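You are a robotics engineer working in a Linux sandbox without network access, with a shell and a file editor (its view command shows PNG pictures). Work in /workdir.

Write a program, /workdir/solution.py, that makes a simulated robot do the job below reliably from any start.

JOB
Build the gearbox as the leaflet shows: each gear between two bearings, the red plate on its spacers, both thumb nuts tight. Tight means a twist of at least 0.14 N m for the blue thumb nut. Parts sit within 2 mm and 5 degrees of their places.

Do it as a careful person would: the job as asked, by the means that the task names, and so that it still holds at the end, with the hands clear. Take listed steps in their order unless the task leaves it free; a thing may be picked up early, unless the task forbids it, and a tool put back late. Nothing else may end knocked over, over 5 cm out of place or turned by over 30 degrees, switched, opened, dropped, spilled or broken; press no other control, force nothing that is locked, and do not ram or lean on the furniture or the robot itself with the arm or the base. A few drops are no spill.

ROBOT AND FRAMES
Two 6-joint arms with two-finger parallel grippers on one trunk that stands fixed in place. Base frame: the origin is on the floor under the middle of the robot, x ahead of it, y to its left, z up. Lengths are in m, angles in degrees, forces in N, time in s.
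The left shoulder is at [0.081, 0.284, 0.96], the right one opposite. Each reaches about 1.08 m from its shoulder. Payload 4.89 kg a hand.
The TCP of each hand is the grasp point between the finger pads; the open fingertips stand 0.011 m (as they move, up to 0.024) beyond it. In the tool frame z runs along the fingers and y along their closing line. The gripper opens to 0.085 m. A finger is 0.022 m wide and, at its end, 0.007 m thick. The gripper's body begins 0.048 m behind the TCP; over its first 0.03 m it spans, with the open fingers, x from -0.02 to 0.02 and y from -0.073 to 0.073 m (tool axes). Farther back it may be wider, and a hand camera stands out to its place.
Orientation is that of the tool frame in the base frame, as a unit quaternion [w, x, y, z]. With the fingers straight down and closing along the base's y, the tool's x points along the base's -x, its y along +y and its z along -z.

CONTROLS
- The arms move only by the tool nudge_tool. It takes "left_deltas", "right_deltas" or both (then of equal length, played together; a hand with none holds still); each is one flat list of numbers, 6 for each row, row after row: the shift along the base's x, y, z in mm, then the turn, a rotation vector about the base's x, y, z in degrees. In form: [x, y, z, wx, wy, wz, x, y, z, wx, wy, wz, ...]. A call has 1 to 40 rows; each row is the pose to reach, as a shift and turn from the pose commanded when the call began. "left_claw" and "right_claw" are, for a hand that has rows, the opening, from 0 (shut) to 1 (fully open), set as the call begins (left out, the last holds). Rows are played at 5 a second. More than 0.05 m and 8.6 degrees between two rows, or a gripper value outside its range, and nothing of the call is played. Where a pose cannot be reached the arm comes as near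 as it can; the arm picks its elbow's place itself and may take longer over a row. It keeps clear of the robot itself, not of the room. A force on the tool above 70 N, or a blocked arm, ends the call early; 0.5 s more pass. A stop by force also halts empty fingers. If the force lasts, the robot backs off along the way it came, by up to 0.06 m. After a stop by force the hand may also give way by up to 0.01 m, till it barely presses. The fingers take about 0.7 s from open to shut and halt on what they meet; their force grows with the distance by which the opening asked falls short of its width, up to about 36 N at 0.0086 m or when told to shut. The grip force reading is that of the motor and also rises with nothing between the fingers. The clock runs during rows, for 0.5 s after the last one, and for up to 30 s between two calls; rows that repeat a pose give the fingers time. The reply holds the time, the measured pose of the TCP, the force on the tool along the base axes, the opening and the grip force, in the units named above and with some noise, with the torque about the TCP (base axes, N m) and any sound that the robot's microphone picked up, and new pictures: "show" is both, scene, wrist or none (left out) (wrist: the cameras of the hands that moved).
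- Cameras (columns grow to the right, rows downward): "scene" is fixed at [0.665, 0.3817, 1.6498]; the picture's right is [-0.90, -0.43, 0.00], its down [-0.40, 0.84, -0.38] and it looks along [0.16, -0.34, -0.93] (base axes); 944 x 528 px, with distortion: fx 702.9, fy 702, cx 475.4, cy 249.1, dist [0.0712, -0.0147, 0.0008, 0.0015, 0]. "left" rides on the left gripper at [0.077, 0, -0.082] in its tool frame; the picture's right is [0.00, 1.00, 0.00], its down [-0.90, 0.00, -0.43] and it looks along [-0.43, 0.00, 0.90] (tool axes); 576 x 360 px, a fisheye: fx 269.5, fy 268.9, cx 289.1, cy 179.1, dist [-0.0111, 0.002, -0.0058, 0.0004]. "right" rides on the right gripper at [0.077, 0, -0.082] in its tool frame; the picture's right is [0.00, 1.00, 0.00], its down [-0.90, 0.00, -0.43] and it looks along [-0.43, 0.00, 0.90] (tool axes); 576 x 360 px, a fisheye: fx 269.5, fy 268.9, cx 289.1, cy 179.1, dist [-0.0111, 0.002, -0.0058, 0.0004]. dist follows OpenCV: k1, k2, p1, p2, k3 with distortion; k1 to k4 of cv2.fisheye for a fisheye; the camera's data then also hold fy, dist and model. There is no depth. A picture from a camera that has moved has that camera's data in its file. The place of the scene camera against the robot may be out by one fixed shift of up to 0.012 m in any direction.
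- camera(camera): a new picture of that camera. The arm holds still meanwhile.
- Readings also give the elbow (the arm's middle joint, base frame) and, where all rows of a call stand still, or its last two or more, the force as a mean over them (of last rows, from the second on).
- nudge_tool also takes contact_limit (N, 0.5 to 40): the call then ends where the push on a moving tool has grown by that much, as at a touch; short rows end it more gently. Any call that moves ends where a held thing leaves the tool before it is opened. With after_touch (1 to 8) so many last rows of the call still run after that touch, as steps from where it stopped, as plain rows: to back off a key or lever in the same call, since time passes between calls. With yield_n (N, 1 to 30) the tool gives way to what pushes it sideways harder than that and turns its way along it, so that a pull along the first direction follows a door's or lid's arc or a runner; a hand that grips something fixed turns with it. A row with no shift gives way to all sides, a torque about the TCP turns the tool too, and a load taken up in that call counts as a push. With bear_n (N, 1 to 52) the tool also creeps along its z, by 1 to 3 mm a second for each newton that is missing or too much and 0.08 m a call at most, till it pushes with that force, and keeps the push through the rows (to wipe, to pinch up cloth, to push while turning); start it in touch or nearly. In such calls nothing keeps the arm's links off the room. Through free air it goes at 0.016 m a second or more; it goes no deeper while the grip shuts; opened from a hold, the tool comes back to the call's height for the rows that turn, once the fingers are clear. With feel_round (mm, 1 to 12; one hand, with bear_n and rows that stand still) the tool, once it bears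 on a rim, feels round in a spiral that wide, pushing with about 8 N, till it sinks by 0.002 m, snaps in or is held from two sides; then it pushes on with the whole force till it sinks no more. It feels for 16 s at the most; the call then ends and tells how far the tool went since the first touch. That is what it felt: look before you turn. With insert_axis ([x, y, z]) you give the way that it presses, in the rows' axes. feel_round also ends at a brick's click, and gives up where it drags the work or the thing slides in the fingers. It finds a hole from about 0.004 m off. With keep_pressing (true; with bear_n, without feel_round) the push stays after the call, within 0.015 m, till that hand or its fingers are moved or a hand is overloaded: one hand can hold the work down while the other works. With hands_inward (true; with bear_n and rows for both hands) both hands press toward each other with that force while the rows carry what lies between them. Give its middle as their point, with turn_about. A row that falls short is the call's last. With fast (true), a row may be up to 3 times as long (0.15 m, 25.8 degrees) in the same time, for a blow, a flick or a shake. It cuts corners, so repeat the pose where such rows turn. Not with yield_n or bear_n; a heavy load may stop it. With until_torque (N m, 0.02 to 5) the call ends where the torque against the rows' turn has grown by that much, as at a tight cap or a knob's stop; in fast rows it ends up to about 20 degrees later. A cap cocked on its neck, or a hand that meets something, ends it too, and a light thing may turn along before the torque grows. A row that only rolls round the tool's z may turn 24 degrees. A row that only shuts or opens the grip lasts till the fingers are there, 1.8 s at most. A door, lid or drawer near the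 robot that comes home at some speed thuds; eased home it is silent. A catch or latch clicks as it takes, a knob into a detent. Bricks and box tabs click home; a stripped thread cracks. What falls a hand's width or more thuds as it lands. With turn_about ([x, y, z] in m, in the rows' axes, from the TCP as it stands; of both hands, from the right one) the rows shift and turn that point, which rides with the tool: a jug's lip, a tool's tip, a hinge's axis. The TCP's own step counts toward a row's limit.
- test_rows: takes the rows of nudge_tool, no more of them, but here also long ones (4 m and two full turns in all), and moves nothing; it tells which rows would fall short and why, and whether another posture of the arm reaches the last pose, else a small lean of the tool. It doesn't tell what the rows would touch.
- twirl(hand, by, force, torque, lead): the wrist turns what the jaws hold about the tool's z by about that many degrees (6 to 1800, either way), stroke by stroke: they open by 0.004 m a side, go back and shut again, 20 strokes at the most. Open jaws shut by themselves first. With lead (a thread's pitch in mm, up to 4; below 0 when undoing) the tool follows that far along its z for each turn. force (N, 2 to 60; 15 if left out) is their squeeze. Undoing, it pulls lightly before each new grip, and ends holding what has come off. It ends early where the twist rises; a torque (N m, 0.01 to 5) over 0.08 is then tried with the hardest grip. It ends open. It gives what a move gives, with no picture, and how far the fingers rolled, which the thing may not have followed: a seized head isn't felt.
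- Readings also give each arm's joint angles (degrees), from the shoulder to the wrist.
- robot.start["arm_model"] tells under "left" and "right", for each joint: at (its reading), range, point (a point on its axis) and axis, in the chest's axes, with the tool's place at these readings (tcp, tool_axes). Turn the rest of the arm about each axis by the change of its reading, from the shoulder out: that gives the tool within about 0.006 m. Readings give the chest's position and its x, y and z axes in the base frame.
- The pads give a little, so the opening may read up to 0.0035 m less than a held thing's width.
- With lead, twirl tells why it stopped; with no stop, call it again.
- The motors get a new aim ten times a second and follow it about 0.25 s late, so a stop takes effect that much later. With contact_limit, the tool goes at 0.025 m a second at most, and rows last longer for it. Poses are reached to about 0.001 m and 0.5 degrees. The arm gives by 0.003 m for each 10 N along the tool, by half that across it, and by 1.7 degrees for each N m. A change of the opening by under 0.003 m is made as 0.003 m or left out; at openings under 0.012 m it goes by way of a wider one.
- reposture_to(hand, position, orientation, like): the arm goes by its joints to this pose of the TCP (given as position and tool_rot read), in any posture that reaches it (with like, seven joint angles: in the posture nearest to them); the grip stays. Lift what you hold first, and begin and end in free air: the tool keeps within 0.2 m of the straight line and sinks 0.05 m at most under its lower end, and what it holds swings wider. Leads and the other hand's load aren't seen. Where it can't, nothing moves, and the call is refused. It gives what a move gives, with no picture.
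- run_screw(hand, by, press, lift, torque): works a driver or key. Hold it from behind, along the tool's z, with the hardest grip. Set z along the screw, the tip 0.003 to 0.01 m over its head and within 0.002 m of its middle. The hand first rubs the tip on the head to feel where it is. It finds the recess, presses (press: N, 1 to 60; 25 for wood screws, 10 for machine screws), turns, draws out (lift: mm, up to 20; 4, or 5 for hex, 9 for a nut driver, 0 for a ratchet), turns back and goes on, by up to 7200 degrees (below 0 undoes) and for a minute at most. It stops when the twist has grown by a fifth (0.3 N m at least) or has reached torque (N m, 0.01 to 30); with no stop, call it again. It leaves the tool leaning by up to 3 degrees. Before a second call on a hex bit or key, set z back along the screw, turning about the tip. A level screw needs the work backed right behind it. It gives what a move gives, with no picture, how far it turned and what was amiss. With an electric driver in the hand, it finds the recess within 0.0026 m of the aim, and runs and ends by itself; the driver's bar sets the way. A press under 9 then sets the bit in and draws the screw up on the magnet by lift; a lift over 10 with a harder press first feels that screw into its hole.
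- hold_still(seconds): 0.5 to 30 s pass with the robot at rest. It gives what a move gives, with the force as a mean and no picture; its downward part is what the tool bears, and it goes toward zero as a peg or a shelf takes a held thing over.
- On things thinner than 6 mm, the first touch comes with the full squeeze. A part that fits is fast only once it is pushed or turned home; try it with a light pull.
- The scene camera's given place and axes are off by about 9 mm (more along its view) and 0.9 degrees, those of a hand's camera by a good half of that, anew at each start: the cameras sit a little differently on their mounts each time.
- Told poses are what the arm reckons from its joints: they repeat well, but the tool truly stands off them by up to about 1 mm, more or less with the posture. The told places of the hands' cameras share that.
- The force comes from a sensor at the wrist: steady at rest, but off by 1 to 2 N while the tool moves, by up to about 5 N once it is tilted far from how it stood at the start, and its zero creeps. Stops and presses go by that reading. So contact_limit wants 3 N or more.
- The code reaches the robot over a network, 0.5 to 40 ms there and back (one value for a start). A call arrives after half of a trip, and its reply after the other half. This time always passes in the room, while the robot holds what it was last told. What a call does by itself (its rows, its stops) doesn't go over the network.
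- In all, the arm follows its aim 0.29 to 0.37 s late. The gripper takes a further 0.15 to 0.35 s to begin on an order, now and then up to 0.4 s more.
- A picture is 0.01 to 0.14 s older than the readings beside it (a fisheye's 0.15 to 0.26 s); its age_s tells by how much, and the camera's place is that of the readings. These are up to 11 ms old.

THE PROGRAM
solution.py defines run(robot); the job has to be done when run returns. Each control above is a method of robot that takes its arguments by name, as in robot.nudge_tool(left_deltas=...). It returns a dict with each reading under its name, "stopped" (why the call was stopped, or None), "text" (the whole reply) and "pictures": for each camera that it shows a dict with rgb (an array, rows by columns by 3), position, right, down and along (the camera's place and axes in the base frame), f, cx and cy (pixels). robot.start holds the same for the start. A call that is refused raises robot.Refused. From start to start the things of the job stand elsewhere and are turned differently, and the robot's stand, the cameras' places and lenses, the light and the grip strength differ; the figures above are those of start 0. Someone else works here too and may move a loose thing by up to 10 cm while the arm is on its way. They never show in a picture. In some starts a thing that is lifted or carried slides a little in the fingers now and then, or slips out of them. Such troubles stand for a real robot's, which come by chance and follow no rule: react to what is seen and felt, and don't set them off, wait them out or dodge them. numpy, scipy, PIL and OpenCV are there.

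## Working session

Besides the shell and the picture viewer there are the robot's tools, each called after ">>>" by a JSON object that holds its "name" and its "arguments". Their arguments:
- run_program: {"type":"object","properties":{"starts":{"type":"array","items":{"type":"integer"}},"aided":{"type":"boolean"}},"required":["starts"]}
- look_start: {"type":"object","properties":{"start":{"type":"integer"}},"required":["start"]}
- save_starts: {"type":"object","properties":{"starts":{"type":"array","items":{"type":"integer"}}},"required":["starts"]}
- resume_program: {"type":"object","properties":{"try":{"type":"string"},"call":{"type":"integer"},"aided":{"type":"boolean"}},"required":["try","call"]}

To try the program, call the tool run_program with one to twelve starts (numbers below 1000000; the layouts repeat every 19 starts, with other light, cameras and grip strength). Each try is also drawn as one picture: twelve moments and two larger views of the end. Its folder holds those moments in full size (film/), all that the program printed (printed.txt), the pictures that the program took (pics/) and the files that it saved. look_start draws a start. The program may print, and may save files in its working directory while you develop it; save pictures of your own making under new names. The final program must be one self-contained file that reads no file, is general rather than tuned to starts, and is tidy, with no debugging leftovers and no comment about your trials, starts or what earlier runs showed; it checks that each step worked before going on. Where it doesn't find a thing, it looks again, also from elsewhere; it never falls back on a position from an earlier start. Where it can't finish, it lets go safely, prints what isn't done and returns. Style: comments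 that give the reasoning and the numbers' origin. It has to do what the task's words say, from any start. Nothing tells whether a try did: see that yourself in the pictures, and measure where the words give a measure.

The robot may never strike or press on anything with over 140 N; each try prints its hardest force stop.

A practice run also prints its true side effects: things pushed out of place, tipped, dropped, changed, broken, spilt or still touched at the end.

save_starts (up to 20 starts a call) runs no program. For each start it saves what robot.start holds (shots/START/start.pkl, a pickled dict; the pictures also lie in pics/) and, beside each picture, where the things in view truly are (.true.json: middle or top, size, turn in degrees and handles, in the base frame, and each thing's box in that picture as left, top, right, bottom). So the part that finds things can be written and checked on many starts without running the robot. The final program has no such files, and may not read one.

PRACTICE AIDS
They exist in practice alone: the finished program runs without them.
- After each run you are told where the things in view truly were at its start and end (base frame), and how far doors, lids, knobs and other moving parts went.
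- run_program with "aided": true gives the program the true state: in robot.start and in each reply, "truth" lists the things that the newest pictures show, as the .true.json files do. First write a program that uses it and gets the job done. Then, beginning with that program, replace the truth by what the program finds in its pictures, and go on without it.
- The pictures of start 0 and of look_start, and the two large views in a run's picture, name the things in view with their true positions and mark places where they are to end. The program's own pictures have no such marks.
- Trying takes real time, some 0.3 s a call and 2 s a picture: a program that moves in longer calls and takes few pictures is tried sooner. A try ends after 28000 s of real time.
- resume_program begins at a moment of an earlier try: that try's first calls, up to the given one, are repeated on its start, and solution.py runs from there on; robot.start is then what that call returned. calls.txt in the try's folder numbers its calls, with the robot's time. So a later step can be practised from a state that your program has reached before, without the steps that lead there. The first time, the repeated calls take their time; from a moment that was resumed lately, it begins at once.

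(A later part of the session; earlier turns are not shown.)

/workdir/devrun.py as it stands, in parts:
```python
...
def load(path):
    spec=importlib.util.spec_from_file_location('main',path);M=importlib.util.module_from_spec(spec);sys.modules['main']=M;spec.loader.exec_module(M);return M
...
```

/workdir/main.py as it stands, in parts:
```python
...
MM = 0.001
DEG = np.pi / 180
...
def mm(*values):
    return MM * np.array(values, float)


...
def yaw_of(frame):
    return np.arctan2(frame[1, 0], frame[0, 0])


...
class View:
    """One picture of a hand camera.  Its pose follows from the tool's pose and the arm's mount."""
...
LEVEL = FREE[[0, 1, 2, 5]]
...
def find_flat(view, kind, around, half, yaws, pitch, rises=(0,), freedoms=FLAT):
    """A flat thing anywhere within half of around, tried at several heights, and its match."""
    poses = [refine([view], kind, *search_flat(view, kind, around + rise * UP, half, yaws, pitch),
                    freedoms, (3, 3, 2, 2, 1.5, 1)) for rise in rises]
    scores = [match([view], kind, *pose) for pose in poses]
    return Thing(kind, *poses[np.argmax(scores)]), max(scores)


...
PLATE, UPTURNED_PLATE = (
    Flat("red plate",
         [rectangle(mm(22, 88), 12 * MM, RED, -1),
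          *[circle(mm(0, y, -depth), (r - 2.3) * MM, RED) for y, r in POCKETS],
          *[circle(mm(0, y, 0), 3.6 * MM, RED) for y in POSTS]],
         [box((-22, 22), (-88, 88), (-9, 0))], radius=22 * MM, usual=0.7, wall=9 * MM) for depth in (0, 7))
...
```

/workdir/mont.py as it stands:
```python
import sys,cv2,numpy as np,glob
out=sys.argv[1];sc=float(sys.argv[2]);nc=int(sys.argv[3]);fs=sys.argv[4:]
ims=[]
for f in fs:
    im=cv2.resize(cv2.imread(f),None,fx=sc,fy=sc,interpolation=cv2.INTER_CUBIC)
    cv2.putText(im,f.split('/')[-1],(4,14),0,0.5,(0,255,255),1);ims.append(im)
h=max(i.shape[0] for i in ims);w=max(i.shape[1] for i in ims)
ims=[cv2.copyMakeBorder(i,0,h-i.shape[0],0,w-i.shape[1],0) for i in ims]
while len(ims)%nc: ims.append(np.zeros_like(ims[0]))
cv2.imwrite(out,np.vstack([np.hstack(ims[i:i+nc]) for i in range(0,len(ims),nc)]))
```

View /workdir/runs/051_start93/film.png

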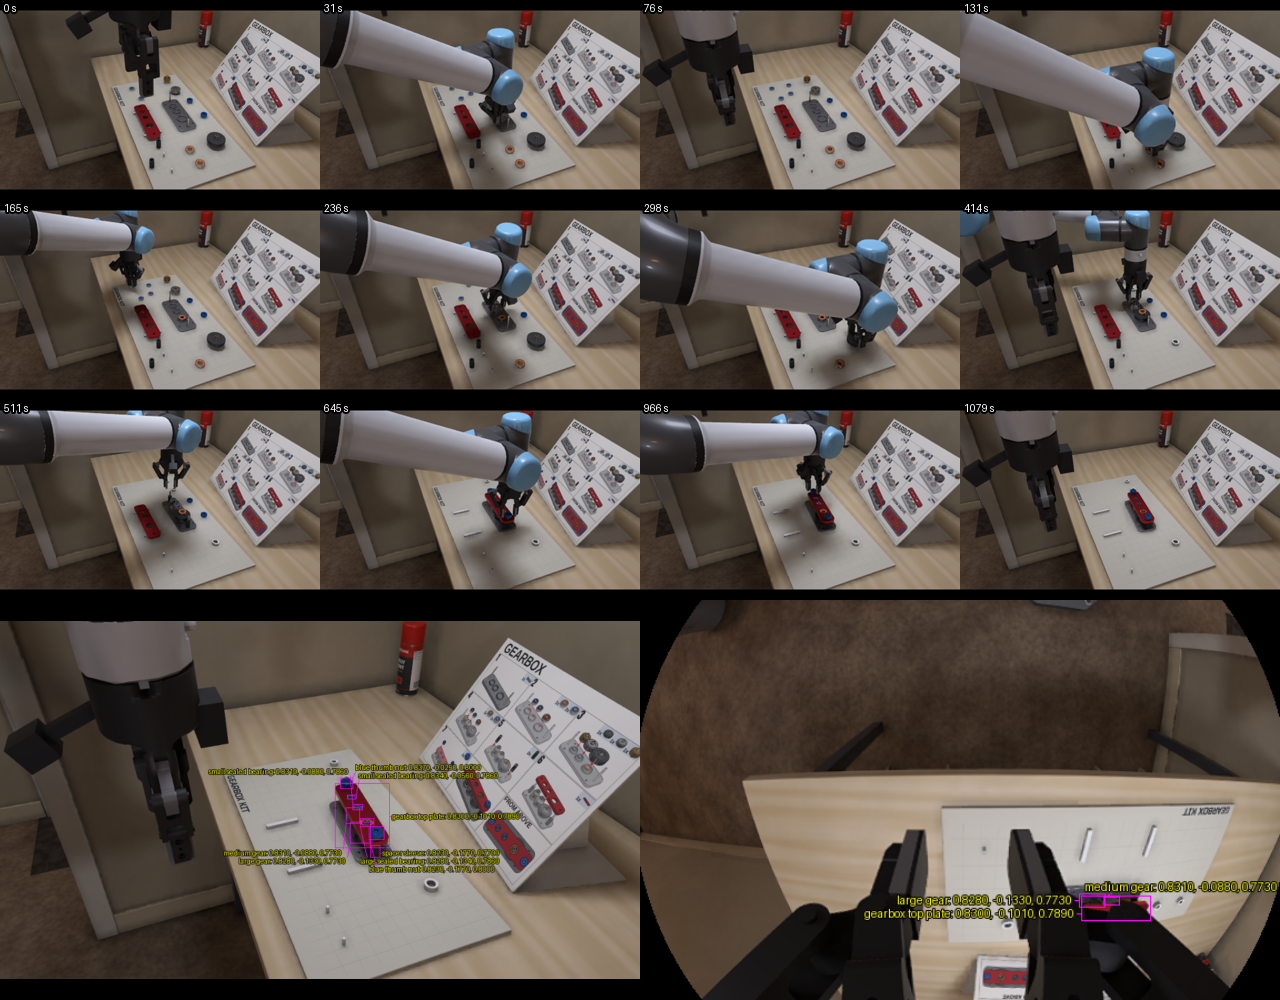

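```bash
cd /workdir; tail -62 runs/051_start93/calls.txt | tr '\n' ';'; ls runs/051_start93/pics | grep png | tail -12; ls runs/051_start93/film
```

```text
233 676.5 s nudge_tool;234 677.6 s nudge_tool;235 698.4 s twirl;236 703.3 s nudge_tool;237 704.4 s nudge_tool;238 725.1 s twirl;239 730.0 s nudge_tool;240 731.2 s nudge_tool;241 751.5 s twirl;242 756.5 s nudge_tool;243 757.6 s nudge_tool;244 778.0 s twirl;245 782.9 s nudge_tool;246 784.0 s nudge_tool;247 799.5 s twirl;248 800.4 s nudge_tool;249 804.3 s nudge_tool;250 806.2 s nudge_tool;251 809.1 s nudge_tool;252 810.4 s nudge_tool;253 811.7 s nudge_tool;254 812.6 s nudge_tool;255 813.5 s nudge_tool;256 815.1 s nudge_tool;257 817.0 s nudge_tool;258 818.3 s nudge_tool;259 831.0 s twirl;260 831.9 s nudge_tool;261 834.6 s nudge_tool;262 836.5 s nudge_tool;263 839.9 s nudge_tool;264 840.8 s nudge_tool;265 842.4 s nudge_tool;266 844.1 s nudge_tool;267 845.4 s nudge_tool;268 874.4 s twirl;269 875.5 s nudge_tool;270 904.9 s twirl;271 906.0 s nudge_tool;272 935.7 s twirl;273 936.8 s nudge_tool;274 966.2 s twirl;275 967.3 s nudge_tool;276 997.5 s twirl;277 998.7 s nudge_tool;278 1028.5 s twirl;279 1029.7 s nudge_tool;280 1045.6 s twirl;281 1046.5 s nudge_tool;282 1048.2 s nudge_tool;283 1050.1 s nudge_tool;284 1053.0 s nudge_tool;285 1054.3 s nudge_tool;286 1055.6 s nudge_tool;287 1056.5 s nudge_tool;288 1057.5 s nudge_tool;289 1059.1 s nudge_tool;290 1061.0 s nudge_tool;291 1062.3 s nudge_tool;292 1074.3 s twirl;293 1075.2 s nudge_tool;294 1078.5 s nudge_tool;229_right.png
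236_right.png
238_right.png
239_right.png
245_right.png
251_right.png
252_right.png
258_right.png
263_right.png
294_right.png
306_right.png
331_right.png
00_0s.png
01_31s.png
02_76s.png
03_131s.png
04_165s.png
05_236s.png
06_298s.png
07_414s.png
08_511s.png
09_645s.png
10_966s.png
11_1079s.png
```

```bash
cd /workdir; export OMP_NUM_THREADS=1 OPENBLAS_NUM_THREADS=1; cat runs/051_start93/pics/331_right.json; echo; cat > t_turn.py <<'EOF'
import sys,glob,json
from main import *
class A: pass
def view(f):
    c=json.load(open(f[:-4]+'.json'));a=A();axes=np.array([c['right'],c['down'],c['along']]).T
    a.camera_axes=np.array([[0,1,0],[-.903,0,-.43],[-.43,0,.903]]).T;a.camera_at=np.array([.077,0,-.082])
    a.frame=axes@np.linalg.inv(a.camera_axes);a.place=np.array(c['position'])-a.frame@a.camera_at;a.opening=.085
    c['rgb']=cv2.imread(f)[...,::-1].copy();return View(c,a)
for s,x,y in (86,.825,0),(87,.875,.05),(88,.825,0),(89,.825,.1),(90,.875,.05),(91,.825,.1),(92,.825,0),(93,.825,-.1),(94,.825,.05),(95,.875,.05),(96,.825,0),(97,.875,.05):
    out=[]
    for f in sorted(glob.glob(f'runs/051_start{s}/pics/*.png'))[-4:]:
        p,q=find_flat(view(f),PLATE,np.array([x,y,.793]),(.03,.03),np.arange(-12,13)*DEG,1.5*MM,rises=mm(-6,0,6),freedoms=LEVEL)
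        out.append('%s %.1f (%.2f)'%(f.split('/')[-1][:-4],yaw_of(p.frame)/DEG,q))
    print(s,' | '.join(out))
EOF
python t_turn.py; python mont.py v/end93.png 1 2 runs/051_start93/pics/{263,294,306,331}_right.png
```

```text
{"position": [0.7793, -0.039, 0.9373], "right": [0.7656, 0.6434, 0.0016], "down": [0.5808, -0.6923, 0.4281], "along": [0.2766, -0.3268, -0.9037], "f": 269.5, "cx": 289.1, "cy": 179.1, "fy": 268.9, "dist": [-0.0111, 0.002, -0.0058, 0.0004], "model": "fisheye", "age_s": 0.168}
86 330_right -0.6 (0.69) | 361_right -1.7 (0.69) | 375_left -2.2 (0.60) | 400_left -2.1 (0.59)
87 339_right -0.3 (0.66) | 364_right -0.6 (0.64) | 377_left -0.8 (0.63) | 402_left -0.6 (0.67)
88 292_right -0.4 (0.67) | 318_right -2.0 (0.71) | 331_left -0.7 (0.60) | 357_left -0.7 (0.59)
89 263_left -0.1 (0.66) | 288_left -0.6 (0.62) | 299_left -0.4 (0.61) | 324_left -0.0 (0.62)
90 324_right -0.2 (0.67) | 356_right -0.7 (0.66) | 369_left -0.3 (0.61) | 395_left -0.2 (0.61)
91 322_left -1.3 (0.64) | 348_left -1.2 (0.66) | 360_left -1.7 (0.59) | 384_left -1.4 (0.62)
92 309_right -0.3 (0.66) | 335_right -0.5 (0.67) | 349_left 0.1 (0.62) | 373_left -0.2 (0.60)
93 263_right 0.5 (0.69) | 294_right -8.4 (0.70) | 306_right -7.0 (0.80) | 331_right -5.2 (0.58)
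94 291_left 0.5 (0.68) | 316_left -0.3 (0.61) | 328_left -0.2 (0.62) | 353_left 0.1 (0.60)
95 302_right -0.9 (0.69) | 327_right -1.7 (0.72) | 341_left -0.9 (0.64) | 367_left -0.8 (0.69)
96 268_right -0.2 (0.68) | 295_right -1.3 (0.67) | 308_left -0.1 (0.69) | 333_left -0.6 (0.62)
97 390_right 0.2 (0.67) | 415_right -0.6 (0.65) | 428_left -1.2 (0.61) | 452_left -1.4 (0.63)
```

View /workdir/v/end93.png

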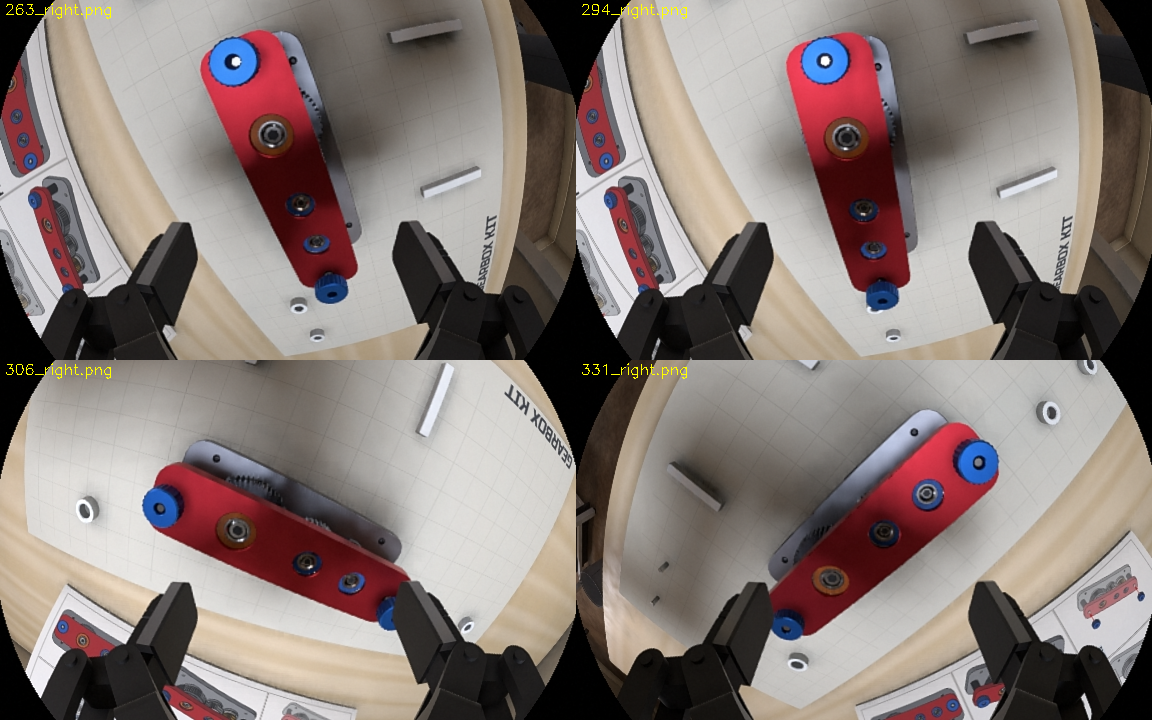

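```bash
cd /workdir; sed -n 218,250p runs/051_start93/calls.txt | tr '\n' ';'; echo; for s in 86 87 88 89 90 91 92 93 94 95 96 97; do echo -n "$s: "; awk '{d=$2-p;p=$2; if($4=="twirl") printf "%.0f ",d}' runs/051_start$s/calls.txt; echo; done; cat runs/050_start74/pics/000_left.json >/dev/null; ls runs/051_start93/pics | grep png | tr '\n' ' '
```

```text
218 606.8 s nudge_tool;219 610.4 s nudge_tool;220 611.9 s nudge_tool;221 612.8 s nudge_tool;222 614.5 s nudge_tool;223 616.3 s nudge_tool;224 619.5 s nudge_tool;225 620.4 s nudge_tool;226 622.0 s nudge_tool;227 623.8 s nudge_tool;228 625.1 s nudge_tool;229 644.9 s twirl;230 649.8 s nudge_tool;231 650.9 s nudge_tool;232 671.6 s twirl;233 676.5 s nudge_tool;234 677.6 s nudge_tool;235 698.4 s twirl;236 703.3 s nudge_tool;237 704.4 s nudge_tool;238 725.1 s twirl;239 730.0 s nudge_tool;240 731.2 s nudge_tool;241 751.5 s twirl;242 756.5 s nudge_tool;243 757.6 s nudge_tool;244 778.0 s twirl;245 782.9 s nudge_tool;246 784.0 s nudge_tool;247 799.5 s twirl;248 800.4 s nudge_tool;249 804.3 s nudge_tool;250 806.2 s nudge_tool;
86: 19 19 20 20 20 20 14 14 28 29 29 28 28 28 24 11 
87: 20 20 20 19 20 19 17 13 29 29 29 30 28 28 27 13 
88: 20 21 20 21 20 20 27 13 29 30 31 29 30 30 25 12 
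89: 30 29 30 29 30 30 16 13 29 29 29 29 29 29 24 12 
90: 20 20 20 21 21 20 15 12 29 29 29 29 29 29 25 12 
91: 28 29 29 29 29 28 26 12 28 28 29 28 28 29 26 12 
92: 20 20 20 20 20 20 17 12 28 28 28 29 29 28 23 13 
93: 20 21 21 21 20 20 16 13 29 29 30 29 30 30 16 12 
94: 29 29 30 30 29 30 25 12 29 30 29 30 29 30 26 12 
95: 20 20 20 20 20 20 17 12 28 29 29 28 29 29 25 13 
96: 19 19 20 19 20 20 16 12 19 20 20 20 19 19 16 12 
97: 19 19 19 20 19 19 25 12 28 29 29 28 28 28 13 12 
000_left.png 000_right.png 000_scene.png 002_right.png 003_right.png 005_right.png 006_right.png 016_left.png 018_left.png 019_left.png 027_left.png 029_left.png 030_left.png 031_left.png 033_left.png 034_left.png 037_right.png 038_right.png 039_right.png 041_right.png 042_right.png 043_right.png 045_right.png 047_right.png 053_right.png 060_right.png 061_right.png 062_right.png 069_right.png 075_right.png 076_right.png 077_right.png 083_right.png 089_right.png 091_right.png 092_right.png 098_right.png 105_right.png 107_left.png 109_left.png 114_left.png 120_left.png 123_right.png 124_right.png 130_right.png 136_right.png 138_right.png 139_right.png 145_right.png 151_right.png 153_right.png 154_right.png 159_right.png 165_right.png 167_left.png 168_left.png 174_left.png 181_left.png 183_right.png 184_right.png 190_right.png 203_right.png 204_right.png 210_right.png 222_right.png 223_right.png 224_right.png 229_right.png 236_right.png 238_right.png 239_right.png 245_right.png 251_right.png 252_right.png 258_right.png 263_right.png 294_right.png 306_right.png 331_right.png 
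```

```bash
cd /workdir; export OMP_NUM_THREADS=1 OPENBLAS_NUM_THREADS=1; cat > t_end.py <<'EOF'
import numpy as np
# true end positions (mm) as reported: two small bearings, small gear, medium gear, large bearing, large gear, plate, nuts
E={86:([826,46],[824,12],[825,46],[825,12],[824,-34],[824,-34],[824,0],[822,-76],[826,76]),
87:([875,97],[874,65],[875,97],[874,64],[875,19],[875,19],[875,52],[875,-25],[875,127]),
88:([825,46],[825,13],[825,46],[825,13],[824,-33],[824,-33],[825,0],[824,-76],[825,76]),
89:([825,147],[825,113],[825,147],[825,113],[825,68],[824,68],[825,100],[825,24],[825,176]),
90:([875,96],[875,63],[875,96],[875,63],[875,17],[876,18],[875,50],[875,-26],[875,126]),
91:([825,146],[825,113],[825,146],[825,114],[824,68],[824,68],[824,100],[824,24],[825,176]),
92:([824,45],[824,13],[824,46],[824,12],[824,-33],[824,-33],[824,-1],[824,-76],[824,76]),
93:([834,-56],[831,-88],[834,-56],[831,-88],[828,-134],[828,-133],[830,-101],[823,-177],[837,-25]),
94:([825,96],[824,63],[825,96],[824,63],[825,18],[825,18],[825,50],[825,-25],[825,127]),
95:([877,96],[876,62],[876,96],[876,62],[876,17],[875,17],[876,50],[874,-26],[877,126]),
96:([825,46],[824,13],[825,45],[824,13],[824,-33],[824,-33],[825,0],[823,-76],[826,76]),
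97:([876,97],[875,64],[875,97],[875,64],[875,19],[874,19],[875,52],[874,-25],[876,127])}
Y=np.array([45.75,12.9,45.75,12.9,-32.5,-32.5,0])
for s,p in E.items():
    p=np.array(p,float);mid=p[-2:].mean(0);ax=p[-1]-p[-2];ax/=np.linalg.norm(ax)
    print(s,'worst off its place (posts as the frame): %.1f mm; gearbox turned %.1f deg'%(np.linalg.norm(p[:7]-mid-np.outer(Y,ax),axis=1).max(),-np.degrees(np.arctan2(*ax))))
EOF
python t_end.py; python - <<'EOF'
import cv2,numpy as np,glob
ims=[]
for s in range(86,98):
    im=cv2.imread(f'/workdir/runs/051_start{s}/film.png')[410:590,960:1280];im=cv2.resize(im,None,fx=1.5,fy=1.5,interpolation=cv2.INTER_CUBIC)
    f=sorted(glob.glob(f'/workdir/runs/051_start{s}/pics/*.png'))[-1];im=cv2.resize(cv2.imread(f),(432,270));cv2.putText(im,str(s),(5,20),0,.7,(0,255,255),2);ims.append(im)
cv2.imwrite('/workdir/v/ends.png',np.vstack([np.hstack(ims[i:i+3]) for i in range(0,12,3)]))
EOF
```

```text
86 worst off its place (posts as the frame): 1.7 mm; gearbox turned -1.5 deg
87 worst off its place (posts as the frame): 1.5 mm; gearbox turned -0.0 deg
88 worst off its place (posts as the frame): 0.6 mm; gearbox turned -0.4 deg
89 worst off its place (posts as the frame): 1.2 mm; gearbox turned -0.0 deg
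90 worst off its place (posts as the frame): 1.1 mm; gearbox turned -0.0 deg
91 worst off its place (posts as the frame): 1.2 mm; gearbox turned -0.4 deg
92 worst off its place (posts as the frame): 1.0 mm; gearbox turned -0.0 deg
93 worst off its place (posts as the frame): 1.2 mm; gearbox turned -5.3 deg
94 worst off its place (posts as the frame): 1.3 mm; gearbox turned -0.0 deg
95 worst off its place (posts as the frame): 1.2 mm; gearbox turned -1.1 deg
96 worst off its place (posts as the frame): 0.8 mm; gearbox turned -1.1 deg
97 worst off its place (posts as the frame): 1.0 mm; gearbox turned -0.8 deg
```

View /workdir/v/ends.png

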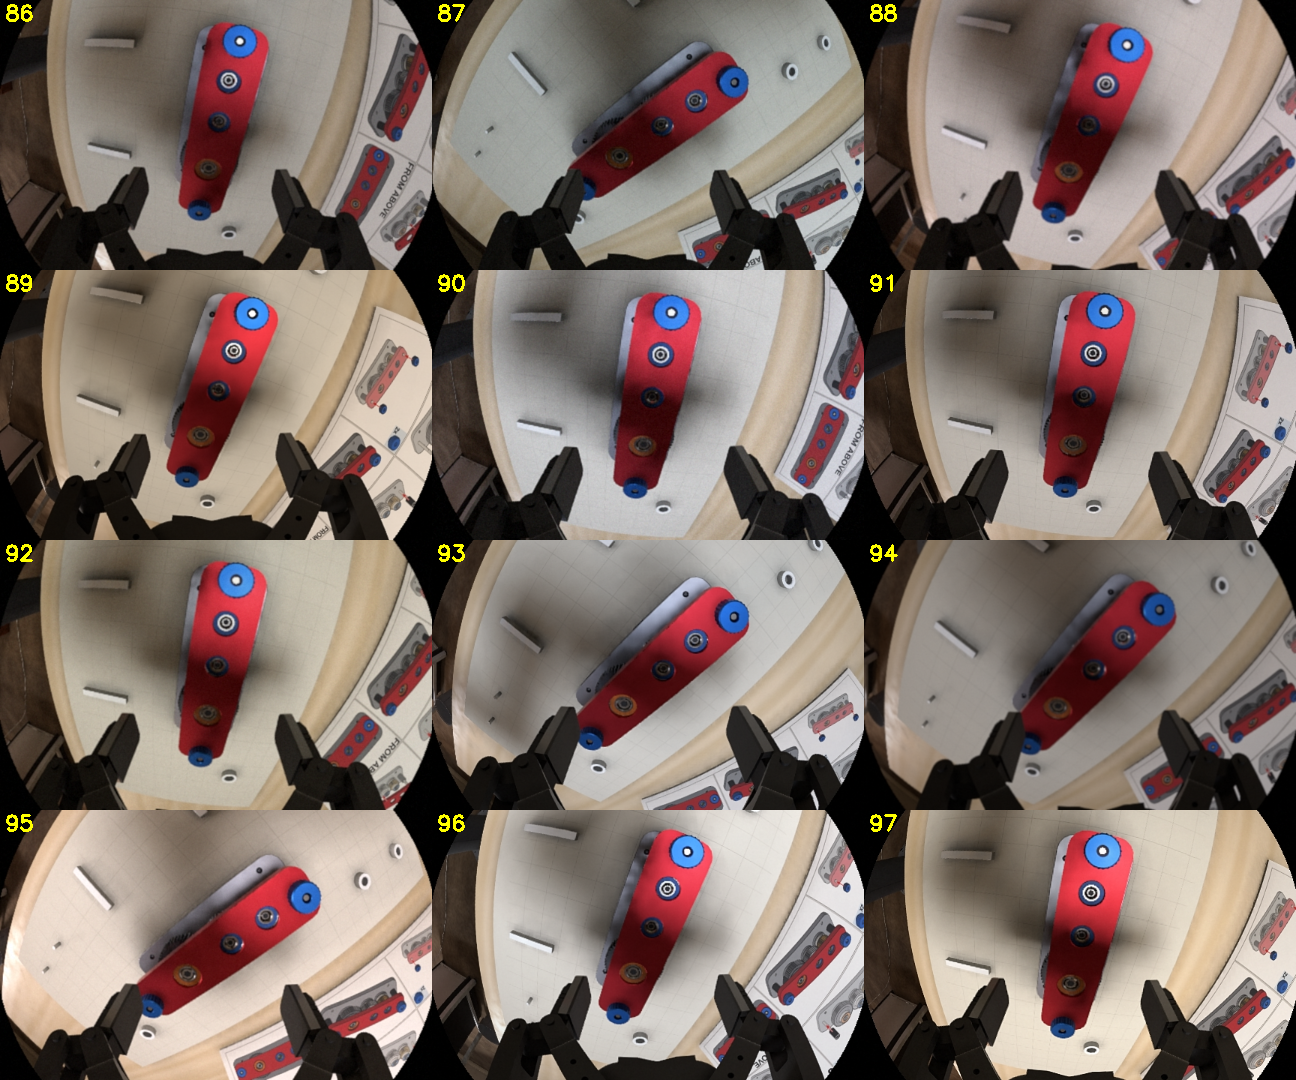

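View /workdir/start0/pics/000_scene.png

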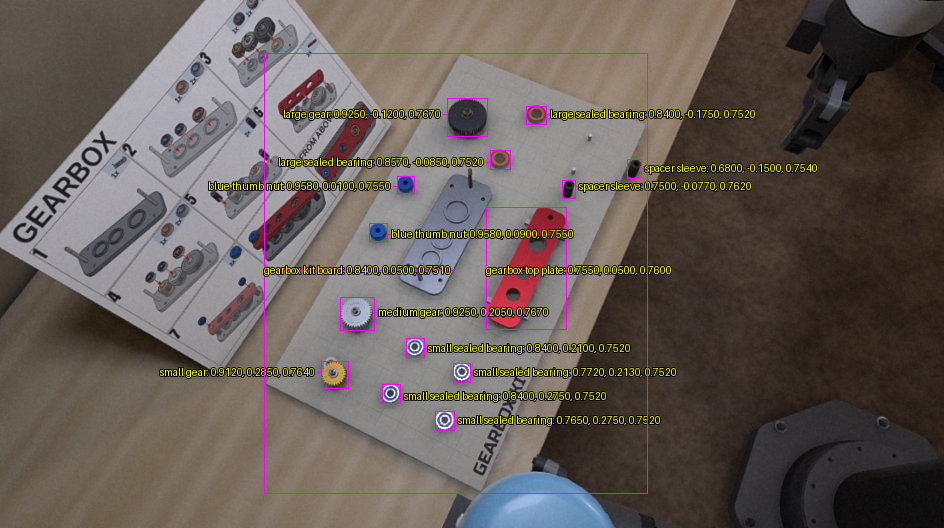

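```bash
cd /workdir; python - <<'EOF'
import cv2,numpy as np,glob,json
rows=[]
for s in 87,88,91,94,95:
    F=sorted(glob.glob(f'/workdir/runs/051_start{s}/pics/*.png'));P=[np.array(json.load(open(f[:-4]+'.json'))['position']) for f in F]
    print(s,' '.join(f.split('/')[-1][:-4] for f in F[20:42]))
    ims=[]
    for f in F[22],F[23],F[36],F[37]:
        im=cv2.resize(cv2.imread(f),(384,240));cv2.putText(im,f'{s} '+f.split('/')[-1][:-4],(5,20),0,.6,(0,255,255),2);ims.append(im)
    rows.append(np.hstack(ims))
cv2.imwrite('/workdir/v/miss.png',np.vstack(rows))
EOF
cmp solution.py good/v4.py && cmp solution.py runs/051_start97/solution.py && echo "solution.py is the tested file"; grep -n -i -E "start [0-9]|run 0|trial|debug|todo|practice|truth|open\(" solution.py; python -m pyflakes solution.py 2>/dev/null
```

```text
87 041_right 043_right 044_right 046_right 053_right 054_right 056_right 057_right 058_right 059_right 062_left 063_left 065_left 066_left 067_left 068_left 072_right 073_right 088_left 089_left 095_left 101_left
88 045_right 047_right 048_right 050_right 057_right 058_right 060_right 061_right 062_right 063_right 066_left 067_left 068_left 070_left 071_left 072_left 075_right 076_right 082_right 088_right 089_right 090_right
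91 043_right 045_right 048_left 049_left 057_left 058_left 060_left 061_left 062_left 063_left 066_right 067_right 068_right 070_right 071_right 072_right 075_left 076_left 082_left 088_left 089_left 090_left
94 042_right 044_right 045_right 047_right 053_right 060_right 062_left 064_left 070_left 076_left 077_left 079_left 085_left 091_left 093_left 094_left 100_left 107_left 109_left 110_left 116_left 123_left
95 044_right 046_right 047_right 049_right 064_left 066_left 072_left 078_left 079_left 081_left 087_left 093_left 094_left 095_left 101_left 107_left 109_left 111_left 116_left 122_left 123_left 124_left
solution.py is the tested file
```

View /workdir/v/miss.png

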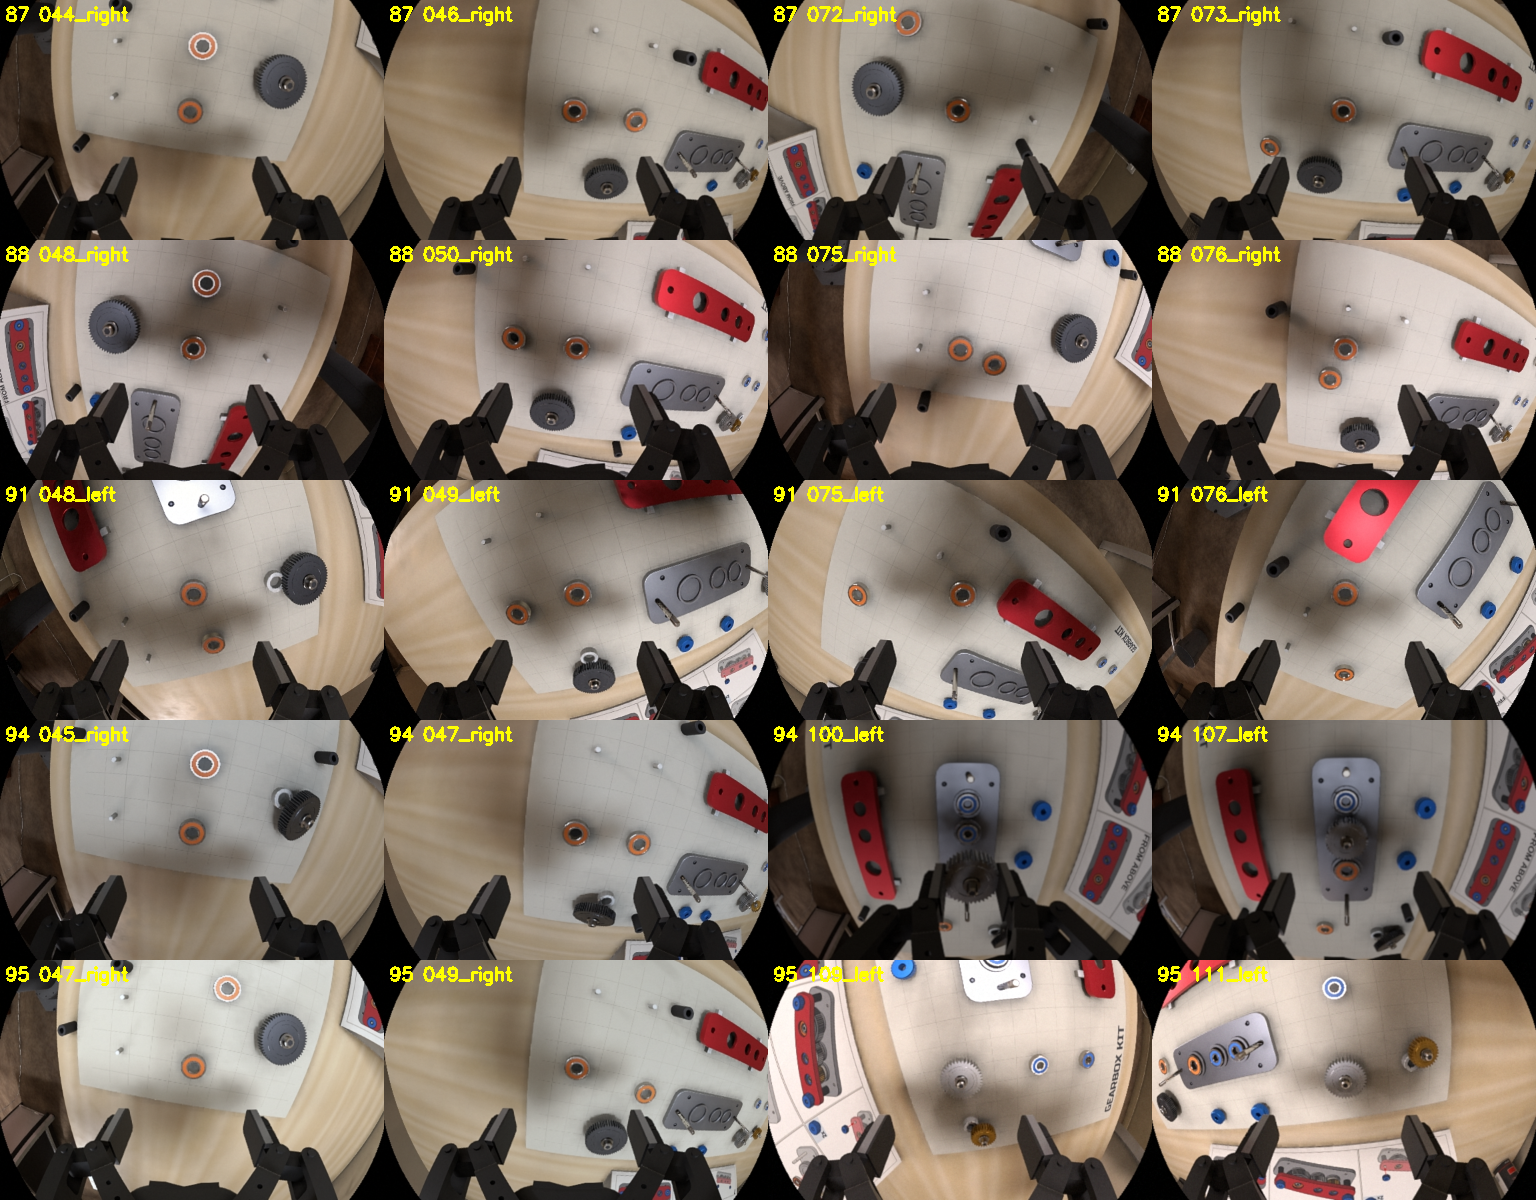

